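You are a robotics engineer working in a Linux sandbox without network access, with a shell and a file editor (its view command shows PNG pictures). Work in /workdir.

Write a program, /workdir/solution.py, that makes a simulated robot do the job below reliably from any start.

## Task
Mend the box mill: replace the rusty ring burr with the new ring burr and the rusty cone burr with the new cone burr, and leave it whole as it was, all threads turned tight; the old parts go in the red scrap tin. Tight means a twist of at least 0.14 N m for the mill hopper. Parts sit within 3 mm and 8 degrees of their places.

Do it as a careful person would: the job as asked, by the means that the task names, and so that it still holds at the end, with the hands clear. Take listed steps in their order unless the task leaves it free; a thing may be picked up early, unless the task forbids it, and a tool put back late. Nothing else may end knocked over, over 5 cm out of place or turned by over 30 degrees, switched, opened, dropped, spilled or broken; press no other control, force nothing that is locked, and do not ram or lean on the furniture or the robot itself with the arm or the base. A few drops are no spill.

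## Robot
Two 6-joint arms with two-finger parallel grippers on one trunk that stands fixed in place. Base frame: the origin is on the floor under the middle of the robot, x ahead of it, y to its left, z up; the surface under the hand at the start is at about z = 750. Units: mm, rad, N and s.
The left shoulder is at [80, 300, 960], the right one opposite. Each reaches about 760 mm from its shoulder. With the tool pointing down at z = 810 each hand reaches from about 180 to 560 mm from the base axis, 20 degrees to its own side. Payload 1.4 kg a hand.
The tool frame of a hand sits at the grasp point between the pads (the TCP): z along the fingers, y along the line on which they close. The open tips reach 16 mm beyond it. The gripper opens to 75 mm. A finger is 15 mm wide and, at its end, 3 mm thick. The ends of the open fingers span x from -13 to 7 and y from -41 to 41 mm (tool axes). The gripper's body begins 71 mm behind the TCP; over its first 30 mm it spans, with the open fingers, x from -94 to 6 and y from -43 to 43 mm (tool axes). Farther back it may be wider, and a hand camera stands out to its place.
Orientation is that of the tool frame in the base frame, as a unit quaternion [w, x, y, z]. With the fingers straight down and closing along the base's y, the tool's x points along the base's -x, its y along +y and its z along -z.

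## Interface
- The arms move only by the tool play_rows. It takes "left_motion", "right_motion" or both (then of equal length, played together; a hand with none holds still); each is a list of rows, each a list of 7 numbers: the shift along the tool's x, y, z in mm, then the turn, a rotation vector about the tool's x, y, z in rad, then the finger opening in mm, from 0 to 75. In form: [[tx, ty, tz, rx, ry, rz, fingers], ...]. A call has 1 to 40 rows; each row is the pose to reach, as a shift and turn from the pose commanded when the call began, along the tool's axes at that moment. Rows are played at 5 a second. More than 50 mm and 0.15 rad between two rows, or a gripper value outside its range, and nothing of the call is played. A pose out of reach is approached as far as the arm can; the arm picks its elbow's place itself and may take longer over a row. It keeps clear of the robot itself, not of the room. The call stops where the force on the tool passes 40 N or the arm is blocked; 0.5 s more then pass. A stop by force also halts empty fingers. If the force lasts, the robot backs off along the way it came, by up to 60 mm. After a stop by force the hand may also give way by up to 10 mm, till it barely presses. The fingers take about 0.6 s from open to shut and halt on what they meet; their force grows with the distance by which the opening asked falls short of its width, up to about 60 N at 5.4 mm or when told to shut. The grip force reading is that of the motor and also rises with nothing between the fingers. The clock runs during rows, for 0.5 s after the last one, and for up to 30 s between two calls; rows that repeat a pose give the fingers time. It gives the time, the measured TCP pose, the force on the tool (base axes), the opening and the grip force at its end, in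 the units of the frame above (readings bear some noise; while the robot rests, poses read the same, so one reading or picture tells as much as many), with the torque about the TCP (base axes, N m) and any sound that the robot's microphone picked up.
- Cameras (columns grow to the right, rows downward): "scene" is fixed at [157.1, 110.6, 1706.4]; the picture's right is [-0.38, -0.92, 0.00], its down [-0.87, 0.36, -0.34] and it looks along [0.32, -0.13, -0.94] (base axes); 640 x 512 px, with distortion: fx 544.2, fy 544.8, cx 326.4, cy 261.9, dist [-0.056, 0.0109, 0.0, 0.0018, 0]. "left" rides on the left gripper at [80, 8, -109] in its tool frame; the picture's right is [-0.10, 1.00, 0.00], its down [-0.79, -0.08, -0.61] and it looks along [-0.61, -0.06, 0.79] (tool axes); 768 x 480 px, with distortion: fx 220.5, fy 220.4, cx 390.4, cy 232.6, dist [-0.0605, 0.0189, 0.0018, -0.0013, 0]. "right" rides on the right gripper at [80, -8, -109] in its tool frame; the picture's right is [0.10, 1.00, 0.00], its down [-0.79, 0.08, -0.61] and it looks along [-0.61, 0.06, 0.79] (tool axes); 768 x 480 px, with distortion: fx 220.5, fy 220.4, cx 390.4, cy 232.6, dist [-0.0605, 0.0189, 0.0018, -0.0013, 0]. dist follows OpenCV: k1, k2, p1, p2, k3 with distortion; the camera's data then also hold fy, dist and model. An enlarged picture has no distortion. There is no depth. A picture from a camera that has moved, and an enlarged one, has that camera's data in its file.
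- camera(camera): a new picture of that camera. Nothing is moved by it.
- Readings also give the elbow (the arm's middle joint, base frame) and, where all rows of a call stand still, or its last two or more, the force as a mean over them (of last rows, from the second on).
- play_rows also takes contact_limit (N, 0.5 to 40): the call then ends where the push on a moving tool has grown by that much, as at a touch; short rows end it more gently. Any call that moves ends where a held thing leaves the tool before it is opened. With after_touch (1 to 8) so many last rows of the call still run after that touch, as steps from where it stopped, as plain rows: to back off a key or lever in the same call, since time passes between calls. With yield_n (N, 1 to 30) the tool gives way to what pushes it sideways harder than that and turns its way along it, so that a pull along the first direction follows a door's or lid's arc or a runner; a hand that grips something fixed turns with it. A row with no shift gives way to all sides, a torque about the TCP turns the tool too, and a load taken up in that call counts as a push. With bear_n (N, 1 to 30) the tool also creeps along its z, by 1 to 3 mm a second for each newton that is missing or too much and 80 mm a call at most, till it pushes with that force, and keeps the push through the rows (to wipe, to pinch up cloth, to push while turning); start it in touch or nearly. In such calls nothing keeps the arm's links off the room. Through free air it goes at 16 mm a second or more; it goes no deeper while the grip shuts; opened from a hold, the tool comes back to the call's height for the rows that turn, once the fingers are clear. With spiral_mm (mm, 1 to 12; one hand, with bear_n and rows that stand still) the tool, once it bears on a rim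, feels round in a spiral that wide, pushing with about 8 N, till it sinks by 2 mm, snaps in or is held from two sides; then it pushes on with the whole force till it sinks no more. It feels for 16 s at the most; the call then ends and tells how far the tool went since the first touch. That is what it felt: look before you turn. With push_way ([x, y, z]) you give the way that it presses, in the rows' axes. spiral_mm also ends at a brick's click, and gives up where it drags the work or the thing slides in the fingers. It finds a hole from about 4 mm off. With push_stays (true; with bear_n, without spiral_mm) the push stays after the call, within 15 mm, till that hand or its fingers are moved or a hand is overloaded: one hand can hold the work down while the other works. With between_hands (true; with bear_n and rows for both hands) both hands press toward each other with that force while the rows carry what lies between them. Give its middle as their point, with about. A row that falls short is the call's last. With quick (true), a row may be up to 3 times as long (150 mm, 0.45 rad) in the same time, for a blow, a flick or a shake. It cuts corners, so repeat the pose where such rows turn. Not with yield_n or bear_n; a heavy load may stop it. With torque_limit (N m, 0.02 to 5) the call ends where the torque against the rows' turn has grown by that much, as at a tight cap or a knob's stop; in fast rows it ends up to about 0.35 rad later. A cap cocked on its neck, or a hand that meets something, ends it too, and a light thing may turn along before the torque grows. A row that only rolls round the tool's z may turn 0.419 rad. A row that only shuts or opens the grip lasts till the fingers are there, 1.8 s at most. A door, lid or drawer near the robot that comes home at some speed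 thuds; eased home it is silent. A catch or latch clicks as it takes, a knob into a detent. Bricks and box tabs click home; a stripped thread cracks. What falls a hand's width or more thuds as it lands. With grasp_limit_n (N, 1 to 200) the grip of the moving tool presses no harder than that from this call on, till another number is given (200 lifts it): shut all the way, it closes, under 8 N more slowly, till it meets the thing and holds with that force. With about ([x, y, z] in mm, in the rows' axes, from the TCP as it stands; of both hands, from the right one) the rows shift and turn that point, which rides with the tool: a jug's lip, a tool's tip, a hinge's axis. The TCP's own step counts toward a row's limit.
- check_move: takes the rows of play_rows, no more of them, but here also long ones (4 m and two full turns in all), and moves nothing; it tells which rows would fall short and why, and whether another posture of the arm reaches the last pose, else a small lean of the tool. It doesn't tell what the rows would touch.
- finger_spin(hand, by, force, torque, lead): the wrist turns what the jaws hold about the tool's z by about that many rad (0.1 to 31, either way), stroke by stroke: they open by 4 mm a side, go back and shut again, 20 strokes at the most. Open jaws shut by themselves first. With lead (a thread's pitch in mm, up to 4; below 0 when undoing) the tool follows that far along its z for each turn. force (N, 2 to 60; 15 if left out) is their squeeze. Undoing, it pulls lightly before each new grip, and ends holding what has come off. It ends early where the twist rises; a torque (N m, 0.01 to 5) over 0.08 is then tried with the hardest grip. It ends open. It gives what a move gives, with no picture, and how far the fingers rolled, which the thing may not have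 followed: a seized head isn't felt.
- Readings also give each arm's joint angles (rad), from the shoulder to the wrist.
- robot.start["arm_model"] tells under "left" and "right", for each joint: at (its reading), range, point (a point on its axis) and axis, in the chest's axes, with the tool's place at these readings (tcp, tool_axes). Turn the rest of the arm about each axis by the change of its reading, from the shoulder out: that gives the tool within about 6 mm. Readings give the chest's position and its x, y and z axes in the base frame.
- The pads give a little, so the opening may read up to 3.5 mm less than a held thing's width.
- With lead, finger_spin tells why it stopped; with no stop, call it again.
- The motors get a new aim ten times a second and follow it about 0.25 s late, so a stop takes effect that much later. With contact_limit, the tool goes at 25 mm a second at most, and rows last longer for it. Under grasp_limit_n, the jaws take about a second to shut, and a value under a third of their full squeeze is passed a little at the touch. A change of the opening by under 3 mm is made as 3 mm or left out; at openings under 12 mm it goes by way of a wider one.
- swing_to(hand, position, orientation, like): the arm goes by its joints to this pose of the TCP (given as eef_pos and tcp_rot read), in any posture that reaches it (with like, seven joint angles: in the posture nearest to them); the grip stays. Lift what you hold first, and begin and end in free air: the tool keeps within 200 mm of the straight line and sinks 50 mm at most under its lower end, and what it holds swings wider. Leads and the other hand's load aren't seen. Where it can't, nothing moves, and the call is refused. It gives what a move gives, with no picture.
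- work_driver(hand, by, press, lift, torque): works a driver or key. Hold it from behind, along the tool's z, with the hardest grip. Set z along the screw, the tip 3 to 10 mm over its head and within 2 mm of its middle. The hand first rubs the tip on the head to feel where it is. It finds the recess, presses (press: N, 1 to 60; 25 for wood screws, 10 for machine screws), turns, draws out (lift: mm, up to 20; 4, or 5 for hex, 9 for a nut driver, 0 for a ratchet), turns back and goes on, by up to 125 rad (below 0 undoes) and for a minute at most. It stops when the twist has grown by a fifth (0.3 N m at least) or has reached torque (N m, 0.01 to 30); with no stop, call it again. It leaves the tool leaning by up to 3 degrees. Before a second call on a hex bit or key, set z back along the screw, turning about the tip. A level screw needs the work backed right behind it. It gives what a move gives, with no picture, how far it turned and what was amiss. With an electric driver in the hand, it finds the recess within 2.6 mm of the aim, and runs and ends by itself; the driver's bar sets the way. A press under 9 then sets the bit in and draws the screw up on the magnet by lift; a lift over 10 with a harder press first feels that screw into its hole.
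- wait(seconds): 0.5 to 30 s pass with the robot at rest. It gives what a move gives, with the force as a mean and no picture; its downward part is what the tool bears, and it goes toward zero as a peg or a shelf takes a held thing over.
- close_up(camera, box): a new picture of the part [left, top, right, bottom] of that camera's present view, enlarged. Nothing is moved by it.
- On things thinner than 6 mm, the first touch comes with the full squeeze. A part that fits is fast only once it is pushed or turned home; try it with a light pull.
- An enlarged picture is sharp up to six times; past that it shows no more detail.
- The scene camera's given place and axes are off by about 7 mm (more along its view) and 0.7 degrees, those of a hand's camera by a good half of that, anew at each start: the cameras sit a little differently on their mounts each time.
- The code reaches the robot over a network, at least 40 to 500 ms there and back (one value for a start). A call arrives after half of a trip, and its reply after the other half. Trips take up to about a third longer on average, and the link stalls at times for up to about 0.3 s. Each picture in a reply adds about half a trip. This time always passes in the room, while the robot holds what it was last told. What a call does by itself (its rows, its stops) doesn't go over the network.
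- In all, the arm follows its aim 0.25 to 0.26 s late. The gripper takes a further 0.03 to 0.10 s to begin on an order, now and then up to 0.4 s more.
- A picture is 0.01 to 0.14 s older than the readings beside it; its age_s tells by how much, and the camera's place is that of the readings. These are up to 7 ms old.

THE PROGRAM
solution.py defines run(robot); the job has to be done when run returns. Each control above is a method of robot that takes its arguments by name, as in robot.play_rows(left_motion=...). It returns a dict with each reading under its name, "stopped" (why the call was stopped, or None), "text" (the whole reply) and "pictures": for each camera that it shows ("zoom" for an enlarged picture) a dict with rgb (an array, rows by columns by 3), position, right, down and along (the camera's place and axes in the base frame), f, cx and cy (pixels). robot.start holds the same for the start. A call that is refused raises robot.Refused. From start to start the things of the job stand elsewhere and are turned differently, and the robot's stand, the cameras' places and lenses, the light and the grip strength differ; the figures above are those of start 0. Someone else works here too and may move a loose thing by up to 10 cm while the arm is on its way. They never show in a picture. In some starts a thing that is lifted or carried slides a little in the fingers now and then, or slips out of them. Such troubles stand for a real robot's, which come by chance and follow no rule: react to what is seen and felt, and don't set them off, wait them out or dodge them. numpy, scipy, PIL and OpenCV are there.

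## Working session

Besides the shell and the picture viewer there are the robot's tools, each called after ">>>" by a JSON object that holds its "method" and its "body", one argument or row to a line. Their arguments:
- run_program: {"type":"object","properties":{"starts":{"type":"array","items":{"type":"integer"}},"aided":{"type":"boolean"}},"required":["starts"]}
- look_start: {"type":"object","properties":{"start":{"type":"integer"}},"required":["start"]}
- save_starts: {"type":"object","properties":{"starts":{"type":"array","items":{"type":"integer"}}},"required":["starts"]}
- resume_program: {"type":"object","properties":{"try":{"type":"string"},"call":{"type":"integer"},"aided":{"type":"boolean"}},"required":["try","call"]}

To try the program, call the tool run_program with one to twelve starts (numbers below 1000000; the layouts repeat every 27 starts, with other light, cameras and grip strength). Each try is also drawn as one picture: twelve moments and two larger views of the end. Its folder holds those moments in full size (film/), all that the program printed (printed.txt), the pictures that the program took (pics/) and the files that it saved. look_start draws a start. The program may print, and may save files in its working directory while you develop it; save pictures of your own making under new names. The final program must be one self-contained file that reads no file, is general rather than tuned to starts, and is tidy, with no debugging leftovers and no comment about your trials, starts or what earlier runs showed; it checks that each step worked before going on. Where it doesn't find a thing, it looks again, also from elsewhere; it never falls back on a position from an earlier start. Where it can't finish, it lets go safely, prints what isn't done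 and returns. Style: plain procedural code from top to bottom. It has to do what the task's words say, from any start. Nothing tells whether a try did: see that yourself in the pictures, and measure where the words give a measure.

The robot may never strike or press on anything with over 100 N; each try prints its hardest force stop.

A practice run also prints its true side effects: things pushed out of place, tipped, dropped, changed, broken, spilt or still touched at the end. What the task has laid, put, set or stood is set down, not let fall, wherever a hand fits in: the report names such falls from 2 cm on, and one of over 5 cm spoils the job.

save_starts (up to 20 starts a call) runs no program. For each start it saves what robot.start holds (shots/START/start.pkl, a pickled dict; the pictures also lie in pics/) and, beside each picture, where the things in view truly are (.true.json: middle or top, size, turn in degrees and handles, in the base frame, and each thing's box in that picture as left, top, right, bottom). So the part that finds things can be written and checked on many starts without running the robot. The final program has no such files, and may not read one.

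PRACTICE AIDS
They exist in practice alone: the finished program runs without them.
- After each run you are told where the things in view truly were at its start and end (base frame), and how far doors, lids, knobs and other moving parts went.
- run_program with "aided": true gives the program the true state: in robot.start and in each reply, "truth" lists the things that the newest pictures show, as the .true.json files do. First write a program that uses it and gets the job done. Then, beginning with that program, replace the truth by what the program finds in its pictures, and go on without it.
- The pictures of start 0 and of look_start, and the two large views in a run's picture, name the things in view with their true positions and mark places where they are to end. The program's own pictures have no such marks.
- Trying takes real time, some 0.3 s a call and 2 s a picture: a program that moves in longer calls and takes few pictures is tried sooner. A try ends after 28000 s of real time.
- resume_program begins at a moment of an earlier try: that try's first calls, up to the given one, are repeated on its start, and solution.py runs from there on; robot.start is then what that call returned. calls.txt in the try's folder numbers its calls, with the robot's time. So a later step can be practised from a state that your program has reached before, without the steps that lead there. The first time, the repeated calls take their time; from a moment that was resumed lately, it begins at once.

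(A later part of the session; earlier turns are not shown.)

```bash
cd /workdir/dev; cat > kin.py <<'E'
import numpy as np
from scipy.spatial.transform import Rotation as Rot
np.set_printoptions(precision=3,suppress=True,linewidth=170)
def rot(v): return Rot.from_rotvec(np.asarray(v,float)).as_matrix()
DOWN=np.diag([-1.,1,-1])
LIM=np.array([[-2.583,3.019],[-1.536,2.059],[0.035,3.054],[-1.536,1.536],[0.035,3.107],[-2.059,2.059]])
SIDE={'left':1,'right':-1}
def fk(hand,q):
    s=SIDE[hand]
    R=rot([0,0,-s*q[0]]);p=np.array([60,s*300,960.])+R@[20,0,0]
    R=R@rot([0,q[1],0]);p=p+R@[0,0,264.]
    R=R@rot([0,q[2]-np.pi/2,0]);p=p+R@[245,0,60.]
    R=R@rot([0,q[3]-np.pi/2,0]);p=p+R@[0,0,-74.]
    R=R@rot([s*(q[4]-np.pi/2),0,0])@rot([0,0,s*q[5]])@DOWN
    return R,p+R@[44,0,166.3]
def ik(hand,R,p):
    s=SIDE[hand]
    w=p-R@[44,0,166.3]-[60,s*300,960]
    a=np.arctan2(w[1],w[0]);M=rot([0,0,-a])@R@DOWN
    pitch,side,roll=Rot.from_matrix(M).as_euler('YXZ')
    u=np.array([np.hypot(w[0],w[1])-20+74*np.sin(pitch),w[2]+74*np.cos(pitch)])
    L=np.hypot(245,60);d=np.linalg.norm(u)
    c=(d*d-264**2-L*L)/(2*264*L)
    if abs(c)>1: return None
    e=np.arccos(c)
    q2=np.arctan2(u[0],u[1])-np.arctan2(L*np.sin(e),264+L*np.cos(e))
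    q3=e+np.arctan2(60,245)
    return np.array([-s*a,q2,q3,pitch-q2-q3+np.pi,s*side+np.pi/2,s*roll])
def margin(hand,R,p):
    q=ik(hand,R,np.array(p,float))
    if q is None: return -1
    return min((q-LIM[:,0]).min(),(LIM[:,1]-q).min(),q[2]-0.24)
if __name__=='__main__':
    import pickle
    for s in(0,2):
        d=pickle.load(open(f'../shots/{s}/start.pkl','rb'))
        for h in SIDE:
            q=np.delete(d[h+'_joint angles'],2);R,p=fk(h,q)
            print(p,d[h+'_eef_pos'],Rot.from_matrix(R).as_quat(scalar_first=True),d[h+'_tcp_rot'],ik(h,R,p)-q)
    q=np.array([.3,.5,1.4,.7,1.2,.8])
    import kin0
    for h in SIDE:
        print(fk(h,q)[1],kin0.fk(d['arm_model'][h],np.insert(q,2,0))[1],ik(h,*fk(h,q)))
    for tilt in(0,20,-20):
      print('tilt',tilt)
      for z in (760,800,850,900,950,980,1000,1030,1060,1100):
        ok=[r for r in range(40,800,5) if margin('left',rot([0,-np.radians(tilt),0])@DOWN,[60+r,300,z])>0.03]
        print(z,(ok[0],ok[-1],len(ok)) if ok else None)
E
python3 kin.py
```

```text
[396.409 300.51  883.636] [396.9, 300.5, 883.7] [-0.004 -0.     1.    -0.002] [-0.003, 0.0, 1.0, -0.002] [-0. -0.  0. -0.  0. -0.]
[ 398.716 -298.848  883.727] [398.4, -298.9, 883.5] [ 0.001 -0.001  1.     0.006] [0.0, 0.0, 1.0, 0.006] [ 0.  0. -0.  0.  0.  0.]
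[212.083 618.114 881.703] [212.0, 618.1, 881.8] [-0.004 -0.001  1.     0.004] [-0.003, -0.001, 1.0, 0.004] [ 0.  0. -0.  0.  0.  0.]
[ 398.557 -301.68   883.081] [398.5, -301.6, 883.0] [-0.    -0.     1.    -0.002] [0.0, 0.0, 1.0, -0.002] [-0. -0.  0. -0.  0. -0.]
[495.589  71.385 967.026] [495.607  71.397   7.028] [0.3 0.5 1.4 0.7 1.2 0.8]
[495.589 -71.385 967.026] [495.511 -71.38    6.991] [0.3 0.5 1.4 0.7 1.2 0.8]
tilt 0
760 (60, 490, 87)
800 (40, 485, 90)
850 (40, 470, 87)
900 (40, 450, 83)
950 (40, 410, 75)
980 (75, 375, 61)
1000 (110, 340, 47)
1030 None
1060 None
1100 None
tilt 20
760 (145, 575, 87)
800 (110, 570, 93)
850 (40, 560, 105)
900 (40, 540, 101)
950 (40, 520, 97)
980 (55, 505, 91)
1000 (70, 490, 85)
1030 (95, 465, 75)
1060 (130, 430, 61)
1100 (210, 345, 28)
tilt -20
760 (40, 400, 73)
800 (40, 390, 71)
850 (40, 365, 66)
900 (40, 320, 57)
950 (45, 240, 40)
980 None
1000 None
1030 None
1060 None
1100 None
```

```bash
cd /workdir/dev; cat > lib0.py <<'E'
import numpy as np,pickle,sys
from kin import *
S={}
LOG=[]
def quat(q): return Rot.from_quat(q,scalar_first=True).as_matrix()
def rv(R): return Rot.from_matrix(R).as_rotvec()
def begin(robot):
    S['robot']=robot;S['r']=robot.start
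    S['cmd']={h:pose(h) for h in SIDE};S['open']={h:robot.start[h+'_grip_width'] for h in SIDE}
def call(name,**k):
    r=getattr(S['robot'],name)(**k)
    if 'left_eef_pos' in r: S['r']=r
    if 'truth' in r: S['truth']={t['name']:t for t in r['truth'] if 'centre' in t}
    LOG.append((name,k,r,dict(S['cmd']),S['r'] if r.get('pictures') else None))
    return r
def save(): pickle.dump(LOG,open('log.pkl','wb'))
def joints(h): return np.delete(S['r'][h+'_joint angles'],2)
def pose(h): return quat(S['r'][h+'_tcp_rot']),np.array(S['r'][h+'_eef_pos'])
def extra(r):
    return [l for l in r['text'].split('\n') if not l.startswith(('left_','right_','chest','time_s','left joints','right joints'))]
def play(h,poses,op=None,**k):
    R0,p0=S['cmd'][h]
    if op is None: op=S['open'][h]
    S['open'][h]=op
    rows=[[*map(float,R0.T@(p-p0)),*map(float,rv(R0.T@R)),float(op)] for R,p in poses]
    S['cmd'][h]=poses[-1]
    r=call('play_rows',**{h+'_motion':rows},**k)
    if r['stopped']: S['cmd'][h]=pose(h)
    if extra(r): print('   >',extra(r))
    return r
def line(a,b,mm=30,rad=0.12,n=None):
    w=rv(b[0]@a[0].T)
    n=n or int(max(1,np.ceil(np.linalg.norm(b[1]-a[1])/mm),np.ceil(np.linalg.norm(w)/rad)))
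    return [(rot(w*i/n)@a[0],a[1]+(b[1]-a[1])*i/n) for i in range(1,n+1)]
def move(h,R,p,op=None,mm=30,rad=0.12,**k):
    return play(h,line(S['cmd'][h],(R,np.array(p,float)),mm,rad),op,**k)
def show(h,tag=''):
    R,p=pose(h);Rc,pc=S['cmd'][h];r=S['r']
    print(tag,'t',r['time_s'],'p',p,'p-c',np.round(p-pc,1),'rot',np.round(np.degrees(rv(R@Rc.T)),2),'F',r[h+'_contact_force'],'T',r[h+'_torque'],'w',r[h+'_grip_width'],r[h+'_grasp_force'])
def settle(h,R,p,n=4,tol=0.4):
    for i in range(n):
        Rm,pm=pose(h);Rc,pc=S['cmd'][h]
        if np.linalg.norm(pm-p)<tol: break
        move(h,R@Rm.T@Rc,pc+p-pm)
def tool(az,tilt=0):
    return rot([0,0,az])@rot([0,-tilt,0])@DOWN
def project(pic,P):
    d=np.atleast_2d(P)-pic['position'];z=d@pic['along'];x=d@pic['right']/z;y=d@pic['down']/z
    if 'dist' in pic:
        k1,k2,p1,p2,k3=pic['dist'];r2=x*x+y*y;g=1+k1*r2+k2*r2*r2+k3*r2**3
        x,y=x*g+2*p1*x*y+p2*(r2+2*x*x),y*g+p1*(r2+2*y*y)+2*p2*x*y
    return np.c_[pic['cx']+pic['f']*x,pic['cy']+pic.get('fy',pic['f'])*y]
def zoom(h,P,half):
    pic=dict(S['robot'].start['pictures'][h])
    if h!='scene':
        R0,p0=quat(S['robot'].start[h+'_tcp_rot']),np.array(S['robot'].start[h+'_eef_pos']);R,p=pose(h);D=R@R0.T
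        pic['position']=p+D@(pic['position']-p0)
        for k in('right','down','along'): pic[k]=D@pic[k]
    u,v=project(pic,np.array(P,float))[0];H,W=pic['rgb'].shape[:2]
    hh=half*pic['f']/((P-pic['position'])@pic['along']);hh=min(max(hh,H/12),H/2);hw=hh*W/H
    u=np.clip(u,hw,W-hw);v=np.clip(v,hh,H-hh)
    return call('close_up',camera=h,box=[int(round(x)) for x in(u-hw,v-hh,u+hw,v+hh)])['pictures']['zoom']
E
cd ..; cat > solution.py <<'E'
import sys; sys.path.insert(0,'/workdir/dev')
from lib0 import *
def run(robot):
    begin(robot)
    T={t['name']:t for t in robot.start['truth'] if 'centre' in t}
    m=np.array(T['box mill']['centre']);m[2]=0
    h='left';az=np.arctan2(m[1]-300,m[0]-60)
    show(h,'start')
    move(h,S['cmd'][h][0],S['cmd'][h][1]+[0,0,80]);show(h,'up')
    for (a,t,z,back) in [(0,20,950,0),(0,20,990,0),(0,35,950,20),(0,5,945,0),(60,15,950,0),(100,5,945,0),(0,20,950,0),(-60,15,950,0),(-100,5,945,0),(0,20,950,0)]:
        R=tool(az+np.radians(a),np.radians(t));p=m+[0,0,z]-back*R[:,2]
        print(a,t,z,margin(h,R,p))
        move(h,R,p);show(h,' moved')
        zoom(h,m+[0,0,850],100)
        zoom(h,m+[0,0,890],35)
    call('camera',camera=h)
    zoom('scene',m+[0,0,900],150)
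    for ax in range(3):
        for sg in (1,-1):
            for i in range(6):
                R,p=S['cmd'][h];p=p+np.eye(3)[ax]*sg*(1.0 if i<4 else 3)
                move(h,R,p);show(h,f'step {ax} {sg}')
    save()
E
```

```text
(no output)
```

>>> {"method": "run_program", "body": {
  "starts": [0],
  "aided": true
}}

```text
start 0: the program ran to its end; ended at 56 s after 69 calls; force stops 0; side effects: none; picture: runs/004_start0/film.png
truly, at the start (base frame, mm): box mill middle [465.0, 223.0, 826.0], turned -122.0 degrees; new ring burr middle [485.0, -137.0, 776.0], turned 26.0 degrees; new cone burr middle [478.0, -212.0, 783.0], turned -171.0 degrees; mill hopper middle [465.0, 223.0, 860.0], turned -122.0 degrees; mill crank middle [447.0, 194.0, 906.0], turned -122.0 degrees; rusty ring burr middle [465.0, 223.0, 845.0], turned -122.0 degrees; rusty cone burr middle [465.0, 223.0, 852.0], turned -122.0 degrees; red scrap tin top [550.0, 15.0, 754.0], turned 44.0 degrees; spares board middle [488.0, -200.0, 758.0], turned -90.0 degrees; red scrap tin middle [550.0, 15.0, 764.0], turned 44.0 degrees; shallow washing basket middle [410.0, 690.0, 772.0], turned 0.0 degrees; blue gym shorts middle [420.0, 698.0, 785.0], its own corners (two of the hem, then the upper outer ends) [[451.0, 741.0, 755.0], [353.0, 721.0, 755.0], [354.0, 759.0, 774.0], [430.0, 808.0, 756.0]], the middle of its top edge [334.0, 696.0, 807.0], 21% lying open
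truly, at the end (base frame, mm): box mill middle [465.0, 223.0, 826.0], turned -122.0 degrees; new ring burr middle [485.0, -137.0, 776.0], turned 26.0 degrees; new cone burr middle [478.0, -212.0, 783.0], turned -171.0 degrees; mill hopper middle [465.0, 223.0, 860.0], turned -122.0 degrees; mill crank middle [447.0, 194.0, 906.0], turned -122.0 degrees; rusty ring burr middle [465.0, 223.0, 845.0], turned -122.0 degrees; rusty cone burr middle [465.0, 223.0, 852.0], turned -122.0 degrees; red scrap tin top [550.0, 15.0, 754.0], turned 44.0 degrees; spares board middle [488.0, -200.0, 758.0], turned -90.0 degrees; red scrap tin middle [550.0, 15.0, 764.0], turned 44.0 degrees; box mill leaflet middle [810.0, 0.0, 883.0], turned -90.0 degrees
07] F [2.7, -1.0, 0.4] T [-0.02, 0.03, -0.01] w 75.0 0.0
step 1 -1 t 42.0 p [464.7 232.1 948. ] p-c [-0.3  0.1 -2. ] rot [0.17 0.32 0.07] F [1.9, -0.9, -0.5] T [0.0, -0.02, 0.02] w 75.0 0.1
step 1 -1 t 42.8 p [464.6 231.6 948. ] p-c [-0.4  0.6 -2. ] rot [0.17 0.32 0.07] F [0.5, 0.3, -0.8] T [0.02, -0.02, -0.02] w 75.0 0.1
step 1 -1 t 43.6 p [464.6 231.1 948.1] p-c [-0.4  1.1 -1.9] rot [0.17 0.32 0.07] F [0.3, -0.2, 0.1] T [0.01, 0.02, -0.01] w 75.0 0.0
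step 1 -1 t 44.4 p [464.4 230.2 948. ] p-c [-0.6  1.2 -2. ] rot [0.17 0.32 0.07] F [0.9, -0.5, -0.5] T [0.01, -0.02, -0.02] w 75.0 0.1
step 1 -1 t 45.2 p [464.1 226.9 948.2] p-c [-0.9  0.9 -1.8] rot [ 0.08  0.33 -0.06] F [6.1, 0.2, 1.3] T [-0.04, 0.0, -0.03] w 75.0 0.1
step 1 -1 t 46.0 p [464.3 223.3 949. ] p-c [-0.7  0.3 -1. ] rot [-0.06  0.12 -0.08] F [-0.6, 0.6, 0.7] T [0.01, 0.02, -0.04] w 75.0 0.0
step 2 1 t 46.8 p [465.  223.4 950.8] p-c [ 0.   0.4 -0.2] rot [-0.07 -0.02 -0.09] F [-0.8, 1.5, -0.3] T [-0.03, -0.02, -0.03] w 75.0 0.1
step 2 1 t 47.6 p [464.8 223.6 950.9] p-c [-0.2  0.6 -1.1] rot [-0.07 -0.02 -0.09] F [-0.9, 1.0, -0.8] T [-0.02, 0.01, 0.0] w 75.0 0.1
step 2 1 t 48.5 p [464.5 223.7 951.3] p-c [-0.5  0.7 -1.7] rot [-0.06  0.12 -0.08] F [-1.3, -0.1, 0.0] T [-0.01, -0.02, -0.04] w 75.0 0.1
step 2 1 t 49.3 p [464.7 223.4 952.4] p-c [-0.3  0.4 -1.6] rot [-0.07 -0.02 -0.09] F [1.3, 0.3, -0.2] T [0.02, -0.04, -0.02] w 75.0 0.0
step 2 1 t 50.1 p [464.5 223.5 954.7] p-c [-0.5  0.5 -2.3] rot [-0.06  0.12 -0.08] F [-1.0, -0.3, -0.5] T [-0.01, -0.04, -0.02] w 75.0 0.1
step 2 1 t 51.0 p [463.6 223.5 956.5] p-c [-1.4  0.5 -3.5] rot [-0.04  0.34 -0.08] F [-4.6, 1.9, -2.8] T [0.0, -0.05, -0.04] w 75.0 0.1
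step 2 -1 t 51.8 p [464.4 223.3 957.3] p-c [-0.6  0.3 -1.7] rot [-0.05  0.23 -0.08] F [-5.7, 2.3, -2.0] T [-0.03, -0.04, -0.04] w 75.0 0.1
step 2 -1 t 52.6 p [464.8 223.5 957.1] p-c [-0.2  0.5 -0.9] rot [-0.06  0.12 -0.08] F [1.6, 0.1, 1.1] T [0.0, 0.05, -0.01] w 75.0 0.2
step 2 -1 t 53.4 p [464.7 223.5 957.1] p-c [-0.3  0.5  0.1] rot [-0.06  0.12 -0.08] F [2.3, -1.1, 0.2] T [0.01, 0.01, -0.01] w 75.0 0.1
step 2 -1 t 54.2 p [464.7 222.9 956.1] p-c [-0.3 -0.1  0.1] rot [-0.07 -0.02 -0.09] F [2.2, -0.1, 1.3] T [0.04, 0.02, -0.02] w 75.0 0.2
step 2 -1 t 55.0 p [465.  223.4 953.2] p-c [0.  0.4 0.2] rot [-0.18 -0.01 -0.11] F [3.1, -0.3, 2.2] T [-0.03, 0.06, 0.02] w 75.0 0.0
step 2 -1 t 55.9 p [464.9 222.9 950.2] p-c [-0.1 -0.1  0.2] rot [-0.18 -0.01 -0.11] F [2.1, -0.4, 1.9] T [-0.01, 0.05, -0.04] w 75.0 0.0
```

```bash
cd /workdir; head -42 runs/004_start0/printed.txt | cut -c1-110; cat > dev/mont.py <<'E'
import sys,glob,numpy as np
from PIL import Image
def mont(ims,out='/workdir/v.png',cols=3,w=640):
    L=[]
    for im in ims:
        if isinstance(im,str): im=Image.open(im).convert('RGB')
        else: im=Image.fromarray(np.ascontiguousarray(im))
        L.append(im.resize((w,int(round(im.height*w/im.width))),Image.LANCZOS))
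    h=max(i.height for i in L);rows=(len(L)+cols-1)//cols
    M=Image.new('RGB',(w*min(cols,len(L)),h*rows))
    for i,im in enumerate(L): M.paste(im,(w*(i%cols),h*(i//cols)))
    M.save(out)
if __name__=='__main__':
    run=sorted(glob.glob(f'/workdir/runs/{int(sys.argv[1]):03d}_*'))[0]
    fs=[f for f in sorted(glob.glob(run+'/pics/*.png')) if '/000_' not in f]
    idx=eval(sys.argv[2]) if len(sys.argv)>2 else range(len(fs))
    print(len(fs))
    mont([fs[i] for i in idx],cols=int(sys.argv[3]) if len(sys.argv)>3 else 3,w=int(sys.argv[4]) if len(sys.argv)>4 else 640)
E
python3 dev/mont.py 4 "[0,1,2,4,6,8,10,11,14,16,20,21]" 3 600
```

```text
start t 0.0 p [396.9 300.5 883.7] p-c [0. 0. 0.] rot [0. 0. 0.] F [0.2, -0.3, -0.3] T [-0.01, 0.0, 0.02] w 75.
up t 1.2 p [395.6 301.7 960.3] p-c [-1.3  1.2 -3.4] rot [0.   0.57 0.23] F [-3.6, -0.5, -3.1] T [0.01, -0.04, 
0 20 950 0.6086092563799359
 moved t 2.7 p [465.8 222.7 949.5] p-c [ 0.8 -0.3 -0.5] rot [-0.25 -0.09  0.24] F [-0.1, 0.9, 1.0] T [-0.02, 0
0 20 990 0.44808970942754867
 moved t 4.0 p [464.5 222.9 987.8] p-c [-0.5 -0.1 -2.2] rot [-0.34  0.14  0.22] F [-5.2, 1.4, -4.6] T [-0.04, 
0 35 950 0.9511810702029684
 moved t 5.6 p [454.4 225.3 966.1] p-c [ 0.7  0.2 -0.3] rot [-0.23  0.19  0.1 ] F [4.5, -1.6, 1.9] T [0.0, 0.0
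0 5 945 0.20859067827853517
 moved t 7.6 p [464.4 222.7 945.6] p-c [-0.6 -0.3  0.6] rot [-0.21  0.19  0.07] F [-10.3, 1.9, -4.2] T [-0.01,
60 15 950 0.31611551204372623
 moved t 10.4 p [465.6 223.3 947.7] p-c [ 0.6  0.3 -2.3] rot [-0.12  0.16 -0.03] F [6.0, -0.3, 1.6] T [-0.06, 
100 5 945 0.18599889959276705
 moved t 12.6 p [464.9 222.8 945.7] p-c [-0.1 -0.2  0.7] rot [-0.06  0.11  0.04] F [-1.4, 0.1, -1.3] T [0.06, 
0 20 950 0.6086092563799359
 moved t 16.7 p [465.1 223.6 949.4] p-c [ 0.1  0.6 -0.6] rot [0.25 0.2  0.2 ] F [7.8, -1.1, 1.8] T [0.07, 0.04
-60 15 950 0.31611551204372623
 moved t 19.6 p [465.  223.2 950.9] p-c [0.  0.2 0.9] rot [ 0.12 -0.28  0.35] F [-8.9, 2.5, -3.1] T [-0.08, -0
-100 5 945 0.1859988995927675
 moved t 21.8 p [465.3 222.9 946.1] p-c [ 0.3 -0.1  1.1] rot [-0.34  0.06  0.22] F [-1.9, 1.6, -0.8] T [-0.06,
0 20 950 0.6086092563799359
 moved t 25.8 p [464.2 221.7 948.8] p-c [-0.8 -1.3 -1.2] rot [-0.02  0.34 -0.2 ] F [8.9, -3.0, 2.0] T [0.05, 0
step 0 1 t 27.4 p [464.  221.9 948.8] p-c [-2.  -1.1 -1.2] rot [-0.02  0.34 -0.2 ] F [-0.3, -0.4, -1.2] T [0.0
step 0 1 t 28.2 p [465.4 221.9 949.5] p-c [-1.6 -1.1 -0.5] rot [-0.04  0.09 -0.2 ] F [-2.0, -0.6, -0.9] T [0.0
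step 0 1 t 29.0 p [466.7 221.4 950.3] p-c [-1.3 -1.6  0.3] rot [-0.03 -0.02 -0.31] F [-3.2, 0.6, -1.2] T [-0.0
step 0 1 t 29.8 p [467.3 222.2 950.1] p-c [-1.7 -0.8  0.1] rot [-0.06 -0.13 -0.2 ] F [-2.5, -0.8, -1.6] T [0.0
step 0 1 t 30.6 p [470.8 222.7 950.3] p-c [-1.2 -0.3  0.3] rot [-0.08 -0.13 -0.09] F [-8.9, 1.4, -3.5] T [-0.0
step 0 1 t 31.5 p [474.6 222.4 950.5] p-c [-0.4 -0.6  0.5] rot [-0.08 -0.13 -0.09] F [-8.2, 0.9, -3.4] T [-0.0
step 0 -1 t 32.3 p [474.5 222.2 950.8] p-c [ 0.5 -0.8  0.8] rot [-0.09 -0.24 -0.09] F [1.2, -0.4, 0.5] T [-0.0
step 0 -1 t 33.1 p [472.8 222.4 949. ] p-c [-0.2 -0.6 -1. ] rot [-0.06  0.12 -0.08] F [1.9, -0.2, 0.8] T [0.0,
step 0 -1 t 33.9 p [472.4 222.3 948.5] p-c [ 0.4 -0.7 -1.5] rot [-0.05  0.23 -0.08] F [1.9, -1.0, 0.4] T [-0.0
step 0 -1 t 34.7 p [471.4 222.3 949.2] p-c [ 0.4 -0.7 -0.8] rot [-0.06  0.12 -0.08] F [5.7, -1.4, 1.6] T [0.01
step 0 -1 t 35.5 p [467.7 222.3 948. ] p-c [-0.3 -0.7 -2. ] rot [-0.04  0.34 -0.08] F [2.7, -0.3, 0.6] T [-0.0
step 0 -1 t 36.3 p [465.1 222.  948.4] p-c [ 0.1 -1.  -1.6] rot [-0.02  0.34 -0.2 ] F [7.8, -1.2, 1.2] T [0.03
step 1 1 t 37.1 p [464.7 223.5 948.7] p-c [-0.3 -0.5 -1.3] rot [-0.04  0.34 -0.08] F [2.9, -0.3, 1.0] T [-0.01
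step 1 1 t 38.0 p [465.2 224.2 948.9] p-c [ 0.2 -0.8 -1.1] rot [-0.07  0.23  0.03] F [2.4, -2.0, 1.0] T [-0.02
step 1 1 t 38.8 p [464.7 225.2 948.4] p-c [-0.3 -0.8 -1.6] rot [-0.06  0.34  0.03] F [2.5, -1.0, 0.9] T [0.04,
step 1 1 t 39.6 p [464.7 226.5 948.5] p-c [-0.3 -0.5 -1.5] rot [-0.08  0.34  0.14] F [1.5, -0.6, -0.2] T [0.0,
step 1 1 t 40.4 p [465.3 229.9 948.7] p-c [ 0.3 -0.1 -1.3] rot [0.15 0.32 0.18] F [1.6, -1.4, 0.6] T [-0.05, 0
step 1 1 t 41.2 p [464.7 232.4 948.1] p-c [-0.3 -0.6 -1.9] rot [0.17 0.32 0.07] F [2.7, -1.0, 0.4] T [-0.02, 0
step 1 -1 t 42.0 p [464.7 232.1 948. ] p-c [-0.3  0.1 -2. ] rot [0.17 0.32 0.07] F [1.9, -0.9, -0.5] T [0.0, -
step 1 -1 t 42.8 p [464.6 231.6 948. ] p-c [-0.4  0.6 -2. ] rot [0.17 0.32 0.07] F [0.5, 0.3, -0.8] T [0.02, -
22
```

View /workdir/v.png

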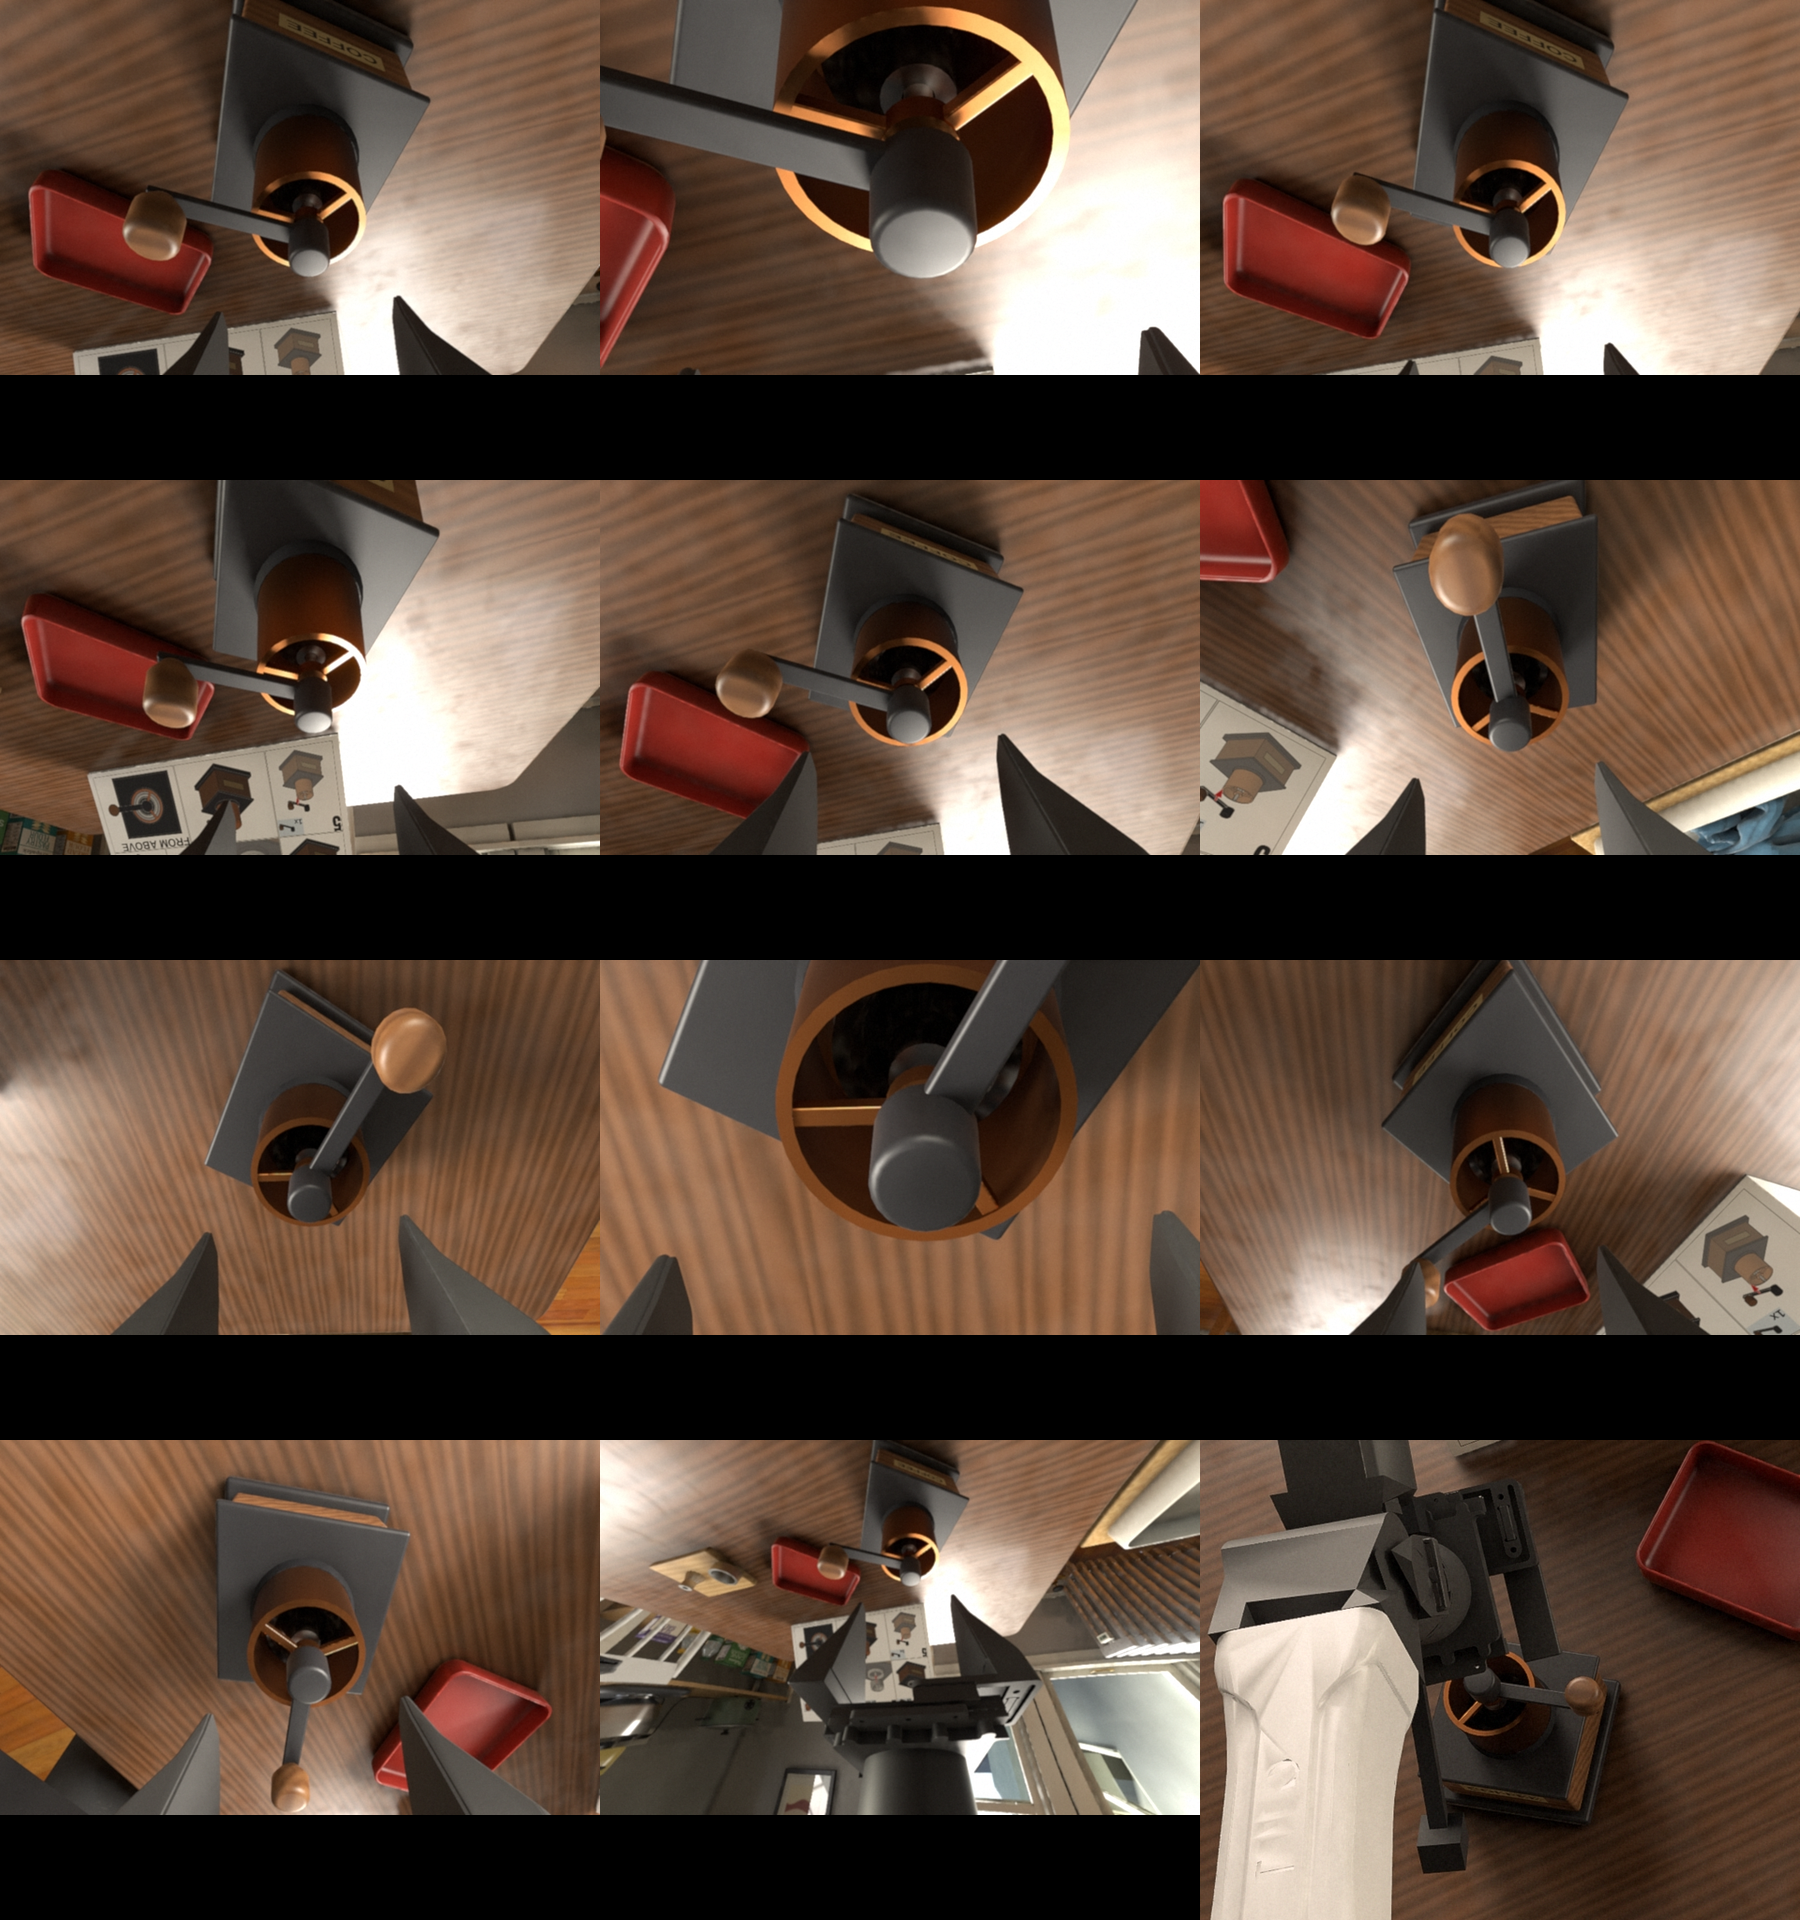

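```bash
cd /workdir/dev; cat > vis0.py <<'E'
import cv2,numpy as np
from kin import *
from lib0 import project,rv,quat
from scipy.optimize import least_squares
Z=np.array([0,0,1.])
def unit(v): return v/np.linalg.norm(v,axis=-1,keepdims=True)
def seg(a,b,n,eye=None,r=0,out=None):
    a,b=np.array(a,float),np.array(b,float)
    P=a+(b-a)*((np.arange(n)+.5)/n)[:,None];T=np.tile(unit(b-a),(n,1))
    if r:
        N=unit(np.cross(T,P-eye));P=P+r*N*np.sign(N@np.array(out,float))[:,None]
    return P,T
def circle(r,z,n,c=(0,0),a0=0,a1=2*np.pi):
    a=a0+(a1-a0)*(np.arange(n)+.5)/n
    return np.c_[c[0]+r*np.cos(a),c[1]+r*np.sin(a),np.full(n,z)],np.c_[-np.sin(a),np.cos(a),np.zeros(n)]
def flanks(r0,z0,r1,z1,n,eye,c=(0,0)):
    e=eye-[c[0],c[1],0];d=np.hypot(e[0],e[1]);b=np.arctan2(e[1],e[0])
    h=np.arccos(np.clip((r0+(r1-r0)*(e[2]-z0)/(z1-z0))/d,-1,1))
    o=[seg([c[0]+r0*np.cos(a),c[1]+r0*np.sin(a),z0],[c[0]+r1*np.cos(a),c[1]+r1*np.sin(a),z1],n) for a in(b-h,b+h)]
    return np.vstack([x[0] for x in o]),np.vstack([x[1] for x in o])
def hidden(P,eye,solids):
    D=eye-P;out=np.zeros(len(P),bool);D=np.where(abs(D)<1e-9,1e-9,D)
    for s in solids:
        if s[0]=='box':
            t0=(np.array(s[1])-P)/D;t1=(np.array(s[2])-P)/D
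            lo=np.minimum(t0,t1).max(1);hi=np.maximum(t0,t1).min(1)
        else:
            _,r,z0,z1,c=s;q=P[:,:2]-c;a=(D[:,:2]**2).sum(1);b=(q*D[:,:2]).sum(1);dd=b*b-a*((q*q).sum(1)-r*r)
            w=np.sqrt(np.maximum(dd,0));t0=(z0-P[:,2])/D[:,2];t1=(z1-P[:,2])/D[:,2]
            lo=np.maximum((-b-w)/a,np.minimum(t0,t1));hi=np.minimum((-b+w)/a,np.maximum(t0,t1))
        out|=(hi>np.maximum(lo,0)+1e-6)&(lo<1)
    return out
def prep(pic):
    if 'img' not in pic: pic['img']=cv2.GaussianBlur(np.sqrt(pic['rgb'].astype(np.float32)+8)*16,(0,0),0.8)
    return pic['img']
def search(pic,uv,n,reach,sig):
    img=prep(pic);s=np.arange(-reach-1,reach+2,dtype=np.float32)
    prof=0
    for t in(-2,0,2):
        X=uv[:,:1]+n[:,:1]*s-n[:,1:]*t;Y=uv[:,1:]+n[:,1:]*s+n[:,:1]*t
        prof=prof+cv2.remap(img,X.astype(np.float32),Y.astype(np.float32),cv2.INTER_LINEAR,borderMode=cv2.BORDER_REPLICATE)/3
    g=np.linalg.norm(prof[:,2:]-prof[:,:-2],axis=2)/2;s=s[1:-1]
    pk=(g[:,1:-1]>=g[:,2:])&(g[:,1:-1]>g[:,:-2])
    sc=pk*g[:,1:-1]/(g[:,1:-1]+8)*np.exp(-s[1:-1]**2/(2*sig**2))
    k=sc.argmax(1)+1;i=np.arange(len(k));a,b,c=g[i,k-1],g[i,k],g[i,k+1]
    d=s[k]+np.clip(0.5*(a-c)/np.minimum(a-2*b+c,-1e-6),-.5,.5)
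    return d,np.where(sc.max(1)>0,b,0)
def draw(pic,uv,ok=None,img=None):
    im=np.ascontiguousarray(pic['rgb']).copy() if img is None else img
    for i,(u,v) in enumerate(uv):
        cv2.circle(im,(int(u*16),int(v*16)),14,(0,255,0) if ok is None or ok[i] else (255,0,255),-1,cv2.LINE_AA,4)
    return im
def place(x,R0,p0): return rot(x[3:6])@R0,p0+x[:3]
E
cat > cal1.py <<'E'
from vis0 import *
import pickle,sys
from mont import mont
G=dict(top=55,topz=77,rr=1.5,foot=55,footz=6,body=50,hr=29,hi=26,hz=135,cr=31,cz=79,hubr=10,hubz=161)
def mill(g,eye):
    o=[];tag=[]
    def add(t,pt): o.append(pt);tag.extend([t]*len(pt[0]))
    for k in range(4):
        u=np.array([np.cos(k*np.pi/2),np.sin(k*np.pi/2),0]);v=np.cross(Z,u)
        a=g['top']-g['rr'];z=g['topz']
        if (eye-a*u)@u<0: add('topfar',seg(a*u-48*v+z*Z,a*u+48*v+z*Z,24,eye,g['rr'],u+Z))
        else: add('topnear',seg(a*u-48*v+g['topz2']*Z,a*u+48*v+g['topz2']*Z,24,eye,g['rr'],u-Z))
        a=g['foot']-g['rr']
        if (eye-a*u)@u>0: add('footnear',seg(a*u-48*v+1.5*Z,a*u+48*v+1.5*Z,24,eye,g['rr'],u-Z))
        else: add('footfar',seg(a*u-48*v+g['footz']*Z,a*u+48*v+g['footz']*Z,24,eye,g['rr'],u+Z))
    add('rim',circle(g['hr'],g['hz'],60));add('rimi',circle(g['hi'],g['hz'],60))
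    add('side',flanks(g['hr'],88,g['hr'],132,12,eye))
    add('hub',flanks(g['hubr'],143,g['hubr'],158,5,eye))
    P=np.vstack([x[0] for x in o]);T=np.vstack([x[1] for x in o])
    so=[('box',[-53.5,-53.5,76],[53.5,53.5,78]),('box',[-48,-48,8],[48,48,75]),('cyl',28.5,79,134.5,(0,0)),('cyl',9.5,141,161,(0,0)),('box',[0,-7,141],[74,7,144]),('cyl',12,144,172,(68,0))]
    return P,T,~hidden(P,eye,so),np.array(tag)
G['topz2']=76
def setup(pic,g,R,p):
    eye=R.T@(pic['position']-p);P,T,ok,tag=mill(g,eye)
    uv=project(pic,P@R.T+p);t=unit(project(pic,(P+.1*T)@R.T+p)-uv);n=np.c_[-t[:,1],t[:,0]]
    H,W=pic['rgb'].shape[:2];ok&=(uv[:,0]>4)&(uv[:,0]<W-5)&(uv[:,1]>4)&(uv[:,1]<H-5)
    return P,uv,n,ok,tag
def coarse(pic,g,R,p):
    img=cv2.GaussianBlur(prep(pic),(0,0),2);gx=cv2.Sobel(img,-1,1,0)/8;gy=cv2.Sobel(img,-1,0,1)/8
    P,uv,n,ok,tag=setup(pic,g,R,p);uv=uv[ok];n=n[ok];H,W=img.shape[:2]
    d=np.mgrid[-70:71:3,-70:71:3].reshape(2,-1).T
    q=np.rint(uv[None]+d[:,None]).astype(int);X=q[...,0].clip(0,W-1);Y=q[...,1].clip(0,H-1)
    e=np.linalg.norm(gx[Y,X]*n[:,:1]+gy[Y,X]*n[:,1:],axis=2);s=(e/(e+3)).mean(1);b=d[s.argmax()]
    z=(p+R@[0,0,110]-pic['position'])@pic['along']
    return p+(b[0]*pic['right']+b[1]*pic['down'])*z/pic['f']
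def fit(pics,g,R,p):
    for sig in(12,12,8,8,5,5,3,3,2,2):
        A=[];b=[];w=[]
        for pic in pics:
            P,uv,n,ok,tag=setup(pic,g,R,p);P,uv,n=P[ok],uv[ok],n[ok]
            d,s=search(pic,uv,n,int(2.5*sig),sig)
            Jm=np.array([((project(pic,P@place(e*1e-4,R,p)[0].T+place(e*1e-4,R,p)[1])-uv)*n).sum(1)/1e-4 for e in np.eye(6)]).T
            A.append(Jm);b.append(d);w.append(s/(s+8))
        A=np.vstack(A);b=np.hstack(b);w=np.hstack(w);x=np.zeros(6)
        for it in range(6):
            r=b-A@x;ww=w/(1+(r/(sig*0.3))**2)
            x=np.linalg.solve((A.T*ww)@A+np.diag([1e-2]*3+[100]*3),(A.T*ww)@b)
        R,p=place(x,R,p)
    return R,p,np.median(abs(r))
if __name__=='__main__':
    L=pickle.load(open('../runs/004_start0/log.pkl','rb'))
    pics=[(r['pictures']['zoom'],rd) for n,k,r,c,rd in L if n=='close_up' and k['camera']=='left']
    R0=rot([0,0,np.radians(-122)]);p0=np.array([465,223,750.]);V=[]
    for i in range(0,20,2):
        pp=[pics[i][0],pics[i+1][0]]
        p=coarse(pp[0],G,R0,p0);R,p,e=fit(pp[:1],G,R0,p);R,p,e=fit(pp,G,R,p);V.append([pp,R,p])
    names=['topz','topz2','rr','foot','footz','hi','hubr','top']
    for rep in range(4):
        D=[]
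        for pp,R,p in V:
            for pic in pp:
                P,uv,n,ok,tag=setup(pic,G,R,p);d,s=search(pic,uv,n,10,4);D.append((uv+n*d[:,None],n,ok,s/(s+8),tag))
        def res(x):
            g=dict(G);g.update({k:G[k]+x[i] for i,k in enumerate(names)});o=[x[:len(names)]*0.3];j=0
            for i,(pp,R,p) in enumerate(V):
                R2,p2=place(x[len(names)+6*i:],R,p)
                for pic in pp:
                    P=mill(g,R.T@(pic['position']-p))[0];q,n,ok,w,tag=D[j];j+=1
                    o.append((((project(pic,P@R2.T+p2)-q)*n).sum(1)*w)[ok])
            return np.hstack(o)
        x=least_squares(res,np.zeros(len(names)+6*len(V)),loss='cauchy',f_scale=.5,max_nfev=12,x_scale='jac').x
        G.update({k:G[k]+x[i] for i,k in enumerate(names)})
        for i,v in enumerate(V): v[1:]=place(x[len(names)+6*i:],v[1],v[2])
        print({k:round(float(G[k]),2) for k in names},np.median(abs(res(x))))
    ims=[]
    for pp,R,p in V:
        print(p+R@[0,0,135]-p0-[0,0,135],np.degrees(rv(R@R0.T)))
        P,uv,n,ok,tag=setup(pp[0],G,R,p);ims.append(draw(pp[0],uv[ok]))
    mont([ims[0],ims[5]],cols=2,w=768)
    pickle.dump([(pics[2*i][1],v[1],v[2]) for i,v in enumerate(V)],open('cal1.pkl','wb'))
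E
time python3 cal1.py
```

```text
{'topz': 76.81, 'topz2': 77.67, 'rr': 9.66, 'foot': 52.65, 'footz': 10.85, 'hi': 25.73, 'hubr': 9.94, 'top': 53.62} 0.746716854062787
{'topz': 77.4, 'topz2': 76.68, 'rr': 9.96, 'foot': 51.57, 'footz': 15.73, 'hi': 25.71, 'hubr': 9.98, 'top': 52.75} 0.6617999790833002
{'topz': 77.87, 'topz2': 76.68, 'rr': 9.84, 'foot': 50.18, 'footz': 26.02, 'hi': 25.7, 'hubr': 10.02, 'top': 52.53} 0.6476201824632108
{'topz': 71.83, 'topz2': 76.68, 'rr': 14.07, 'foot': 52.7, 'footz': 25.67, 'hi': 25.74, 'hubr': 9.95, 'top': 53.4} 0.5816803958845458
[-0.392  4.597 -6.313] [ 1.335  2.032 -2.299]
[-2.029  5.315 -3.965] [ 0.84   1.869 -2.012]
[-0.12   5.435 -6.736] [ 1.662  1.842 -1.573]
[-2.18   4.535 -1.3  ] [ 0.167  2.319 -2.06 ]
[-0.931  3.53  -9.789] [ 0.929  4.227 -2.088]
[-5.101 -2.262 -1.511] [-0.191  2.084 -2.753]
[-0.967  4.184 -5.055] [ 0.801  1.687 -2.048]
[ 2.46   3.459 -2.427] [ 0.128  1.6   -2.407]
[ 3.461  0.645 -2.364] [-0.792  0.846 -2.241]
[-1.055  6.067 -3.842] [ 0.73  1.72 -1.89]
real	2m6.063s
user	2m9.584s
sys	0m0.746s
```

View /workdir/v.png

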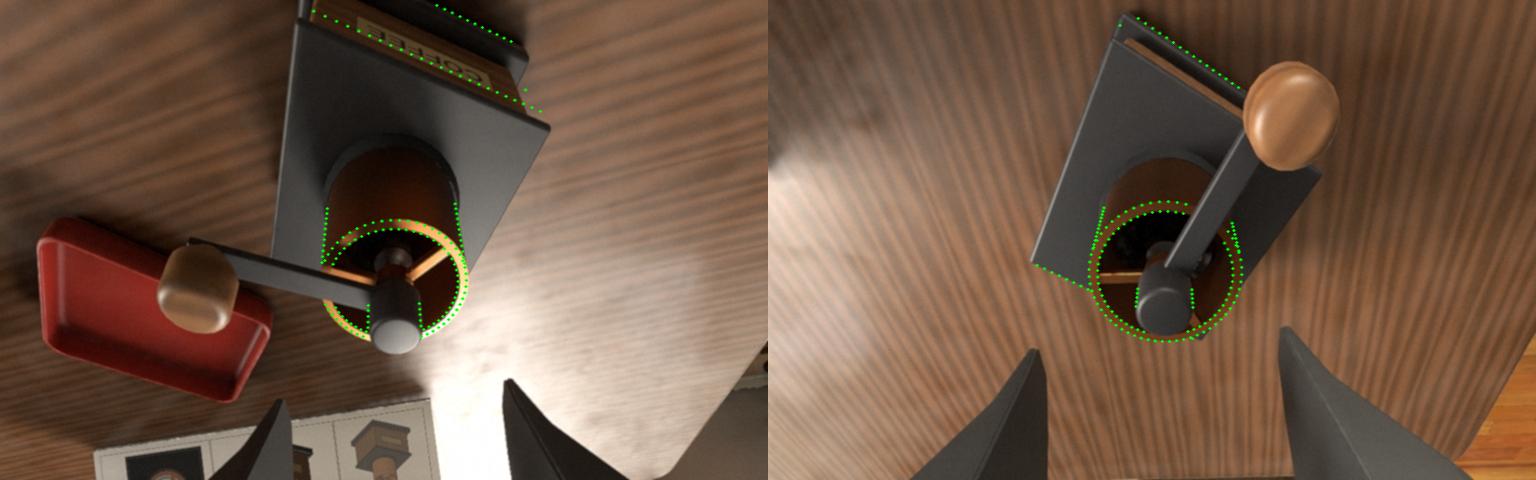

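```bash
cd /workdir/dev; cat > t2.py <<'E'
from vis0 import *
import json
from PIL import Image
def load(f):
    p=json.load(open(f+'.json'));p={k:np.array(v) if isinstance(v,list) else v for k,v in p.items()};p['rgb']=np.array(Image.open(f+'.png').convert('RGB'));return p
if __name__=='__main__':
  pic=load('../runs/003_start16/pics/002_zoom')
  R=rot([0,0,np.radians(-97)]);p=np.array([454,183,750.])
  s=1/1.5
  obs={'hoprimL':(243,263),'hoprimR':(515,259),'hopfrontbottom':(385,516),'collarfront':(385,545),'collarL':(240,503),'collarR':(527,497),'cornerL':(90,481),'cornerF':(252,608),'cornerFb':(252,619),'cornerR':(689,541),'cornerRb':(689,552),'bodyL':(116,515),'bodyF':(262,625),'bodyR':(664,562),'hubL':(329,150),'hubR':(421,150),'hubtopfar':(375,137),'hubbotfront':(365,245),'rimfront':(380,294)}
  eye=R.T@(pic['position']-p);b=np.arctan2(eye[1],eye[0]);f=np.array([np.cos(b),np.sin(b),0]);l=np.cross(f,Z)
  off=np.array(obs['rimfront'])-project(pic,p+R@(29*f+135*Z))[0]/s
  def pr(n,P): print(n,np.round(project(pic,p+R@np.array(P,float))[0]/s+off,1))
  print(off)
  pr('rimL',29*l+135*Z);pr('rimR',-29*l+135*Z)
  for z in(85,79,77):pr(f'front {z}',29*f+z*Z);pr(f'front31 {z}',31*f+z*Z)
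  for a in(53,55,48):
    for c in((1,1),(1,-1),(-1,-1)):pr(f'{a} {c}',[a*c[0],a*c[1],79 if a>50 else 75])
  pr('hubfar161',-8*f+161*Z);pr('hubbot',10*f+141*Z)
E
python3 t2.py
```

```text
[-25.328 -15.399]
rimL [246.6 263.1]
rimR [510.1 255.4]
front 85 [387.7 514.6]
front31 85 [387.8 517.5]
front 79 [388.6 540.6]
front31 79 [388.7 543.5]
front 77 [388.9 549.3]
front31 77 [389.  552.2]
53 (1, 1) [702.4 530.2]
53 (1, -1) [248.8 605.9]
53 (-1, -1) [ 84.6 470.5]
55 (1, 1) [714.5 531.4]
55 (1, -1) [243.2 610.3]
55 (-1, -1) [ 73.4 469.4]
48 (1, 1) [672.3 544.4]
48 (1, -1) [263.5 613.1]
48 (-1, -1) [113.5 489.8]
hubfar161 [374.5 136.3]
hubbot [378.3 244.5]
```

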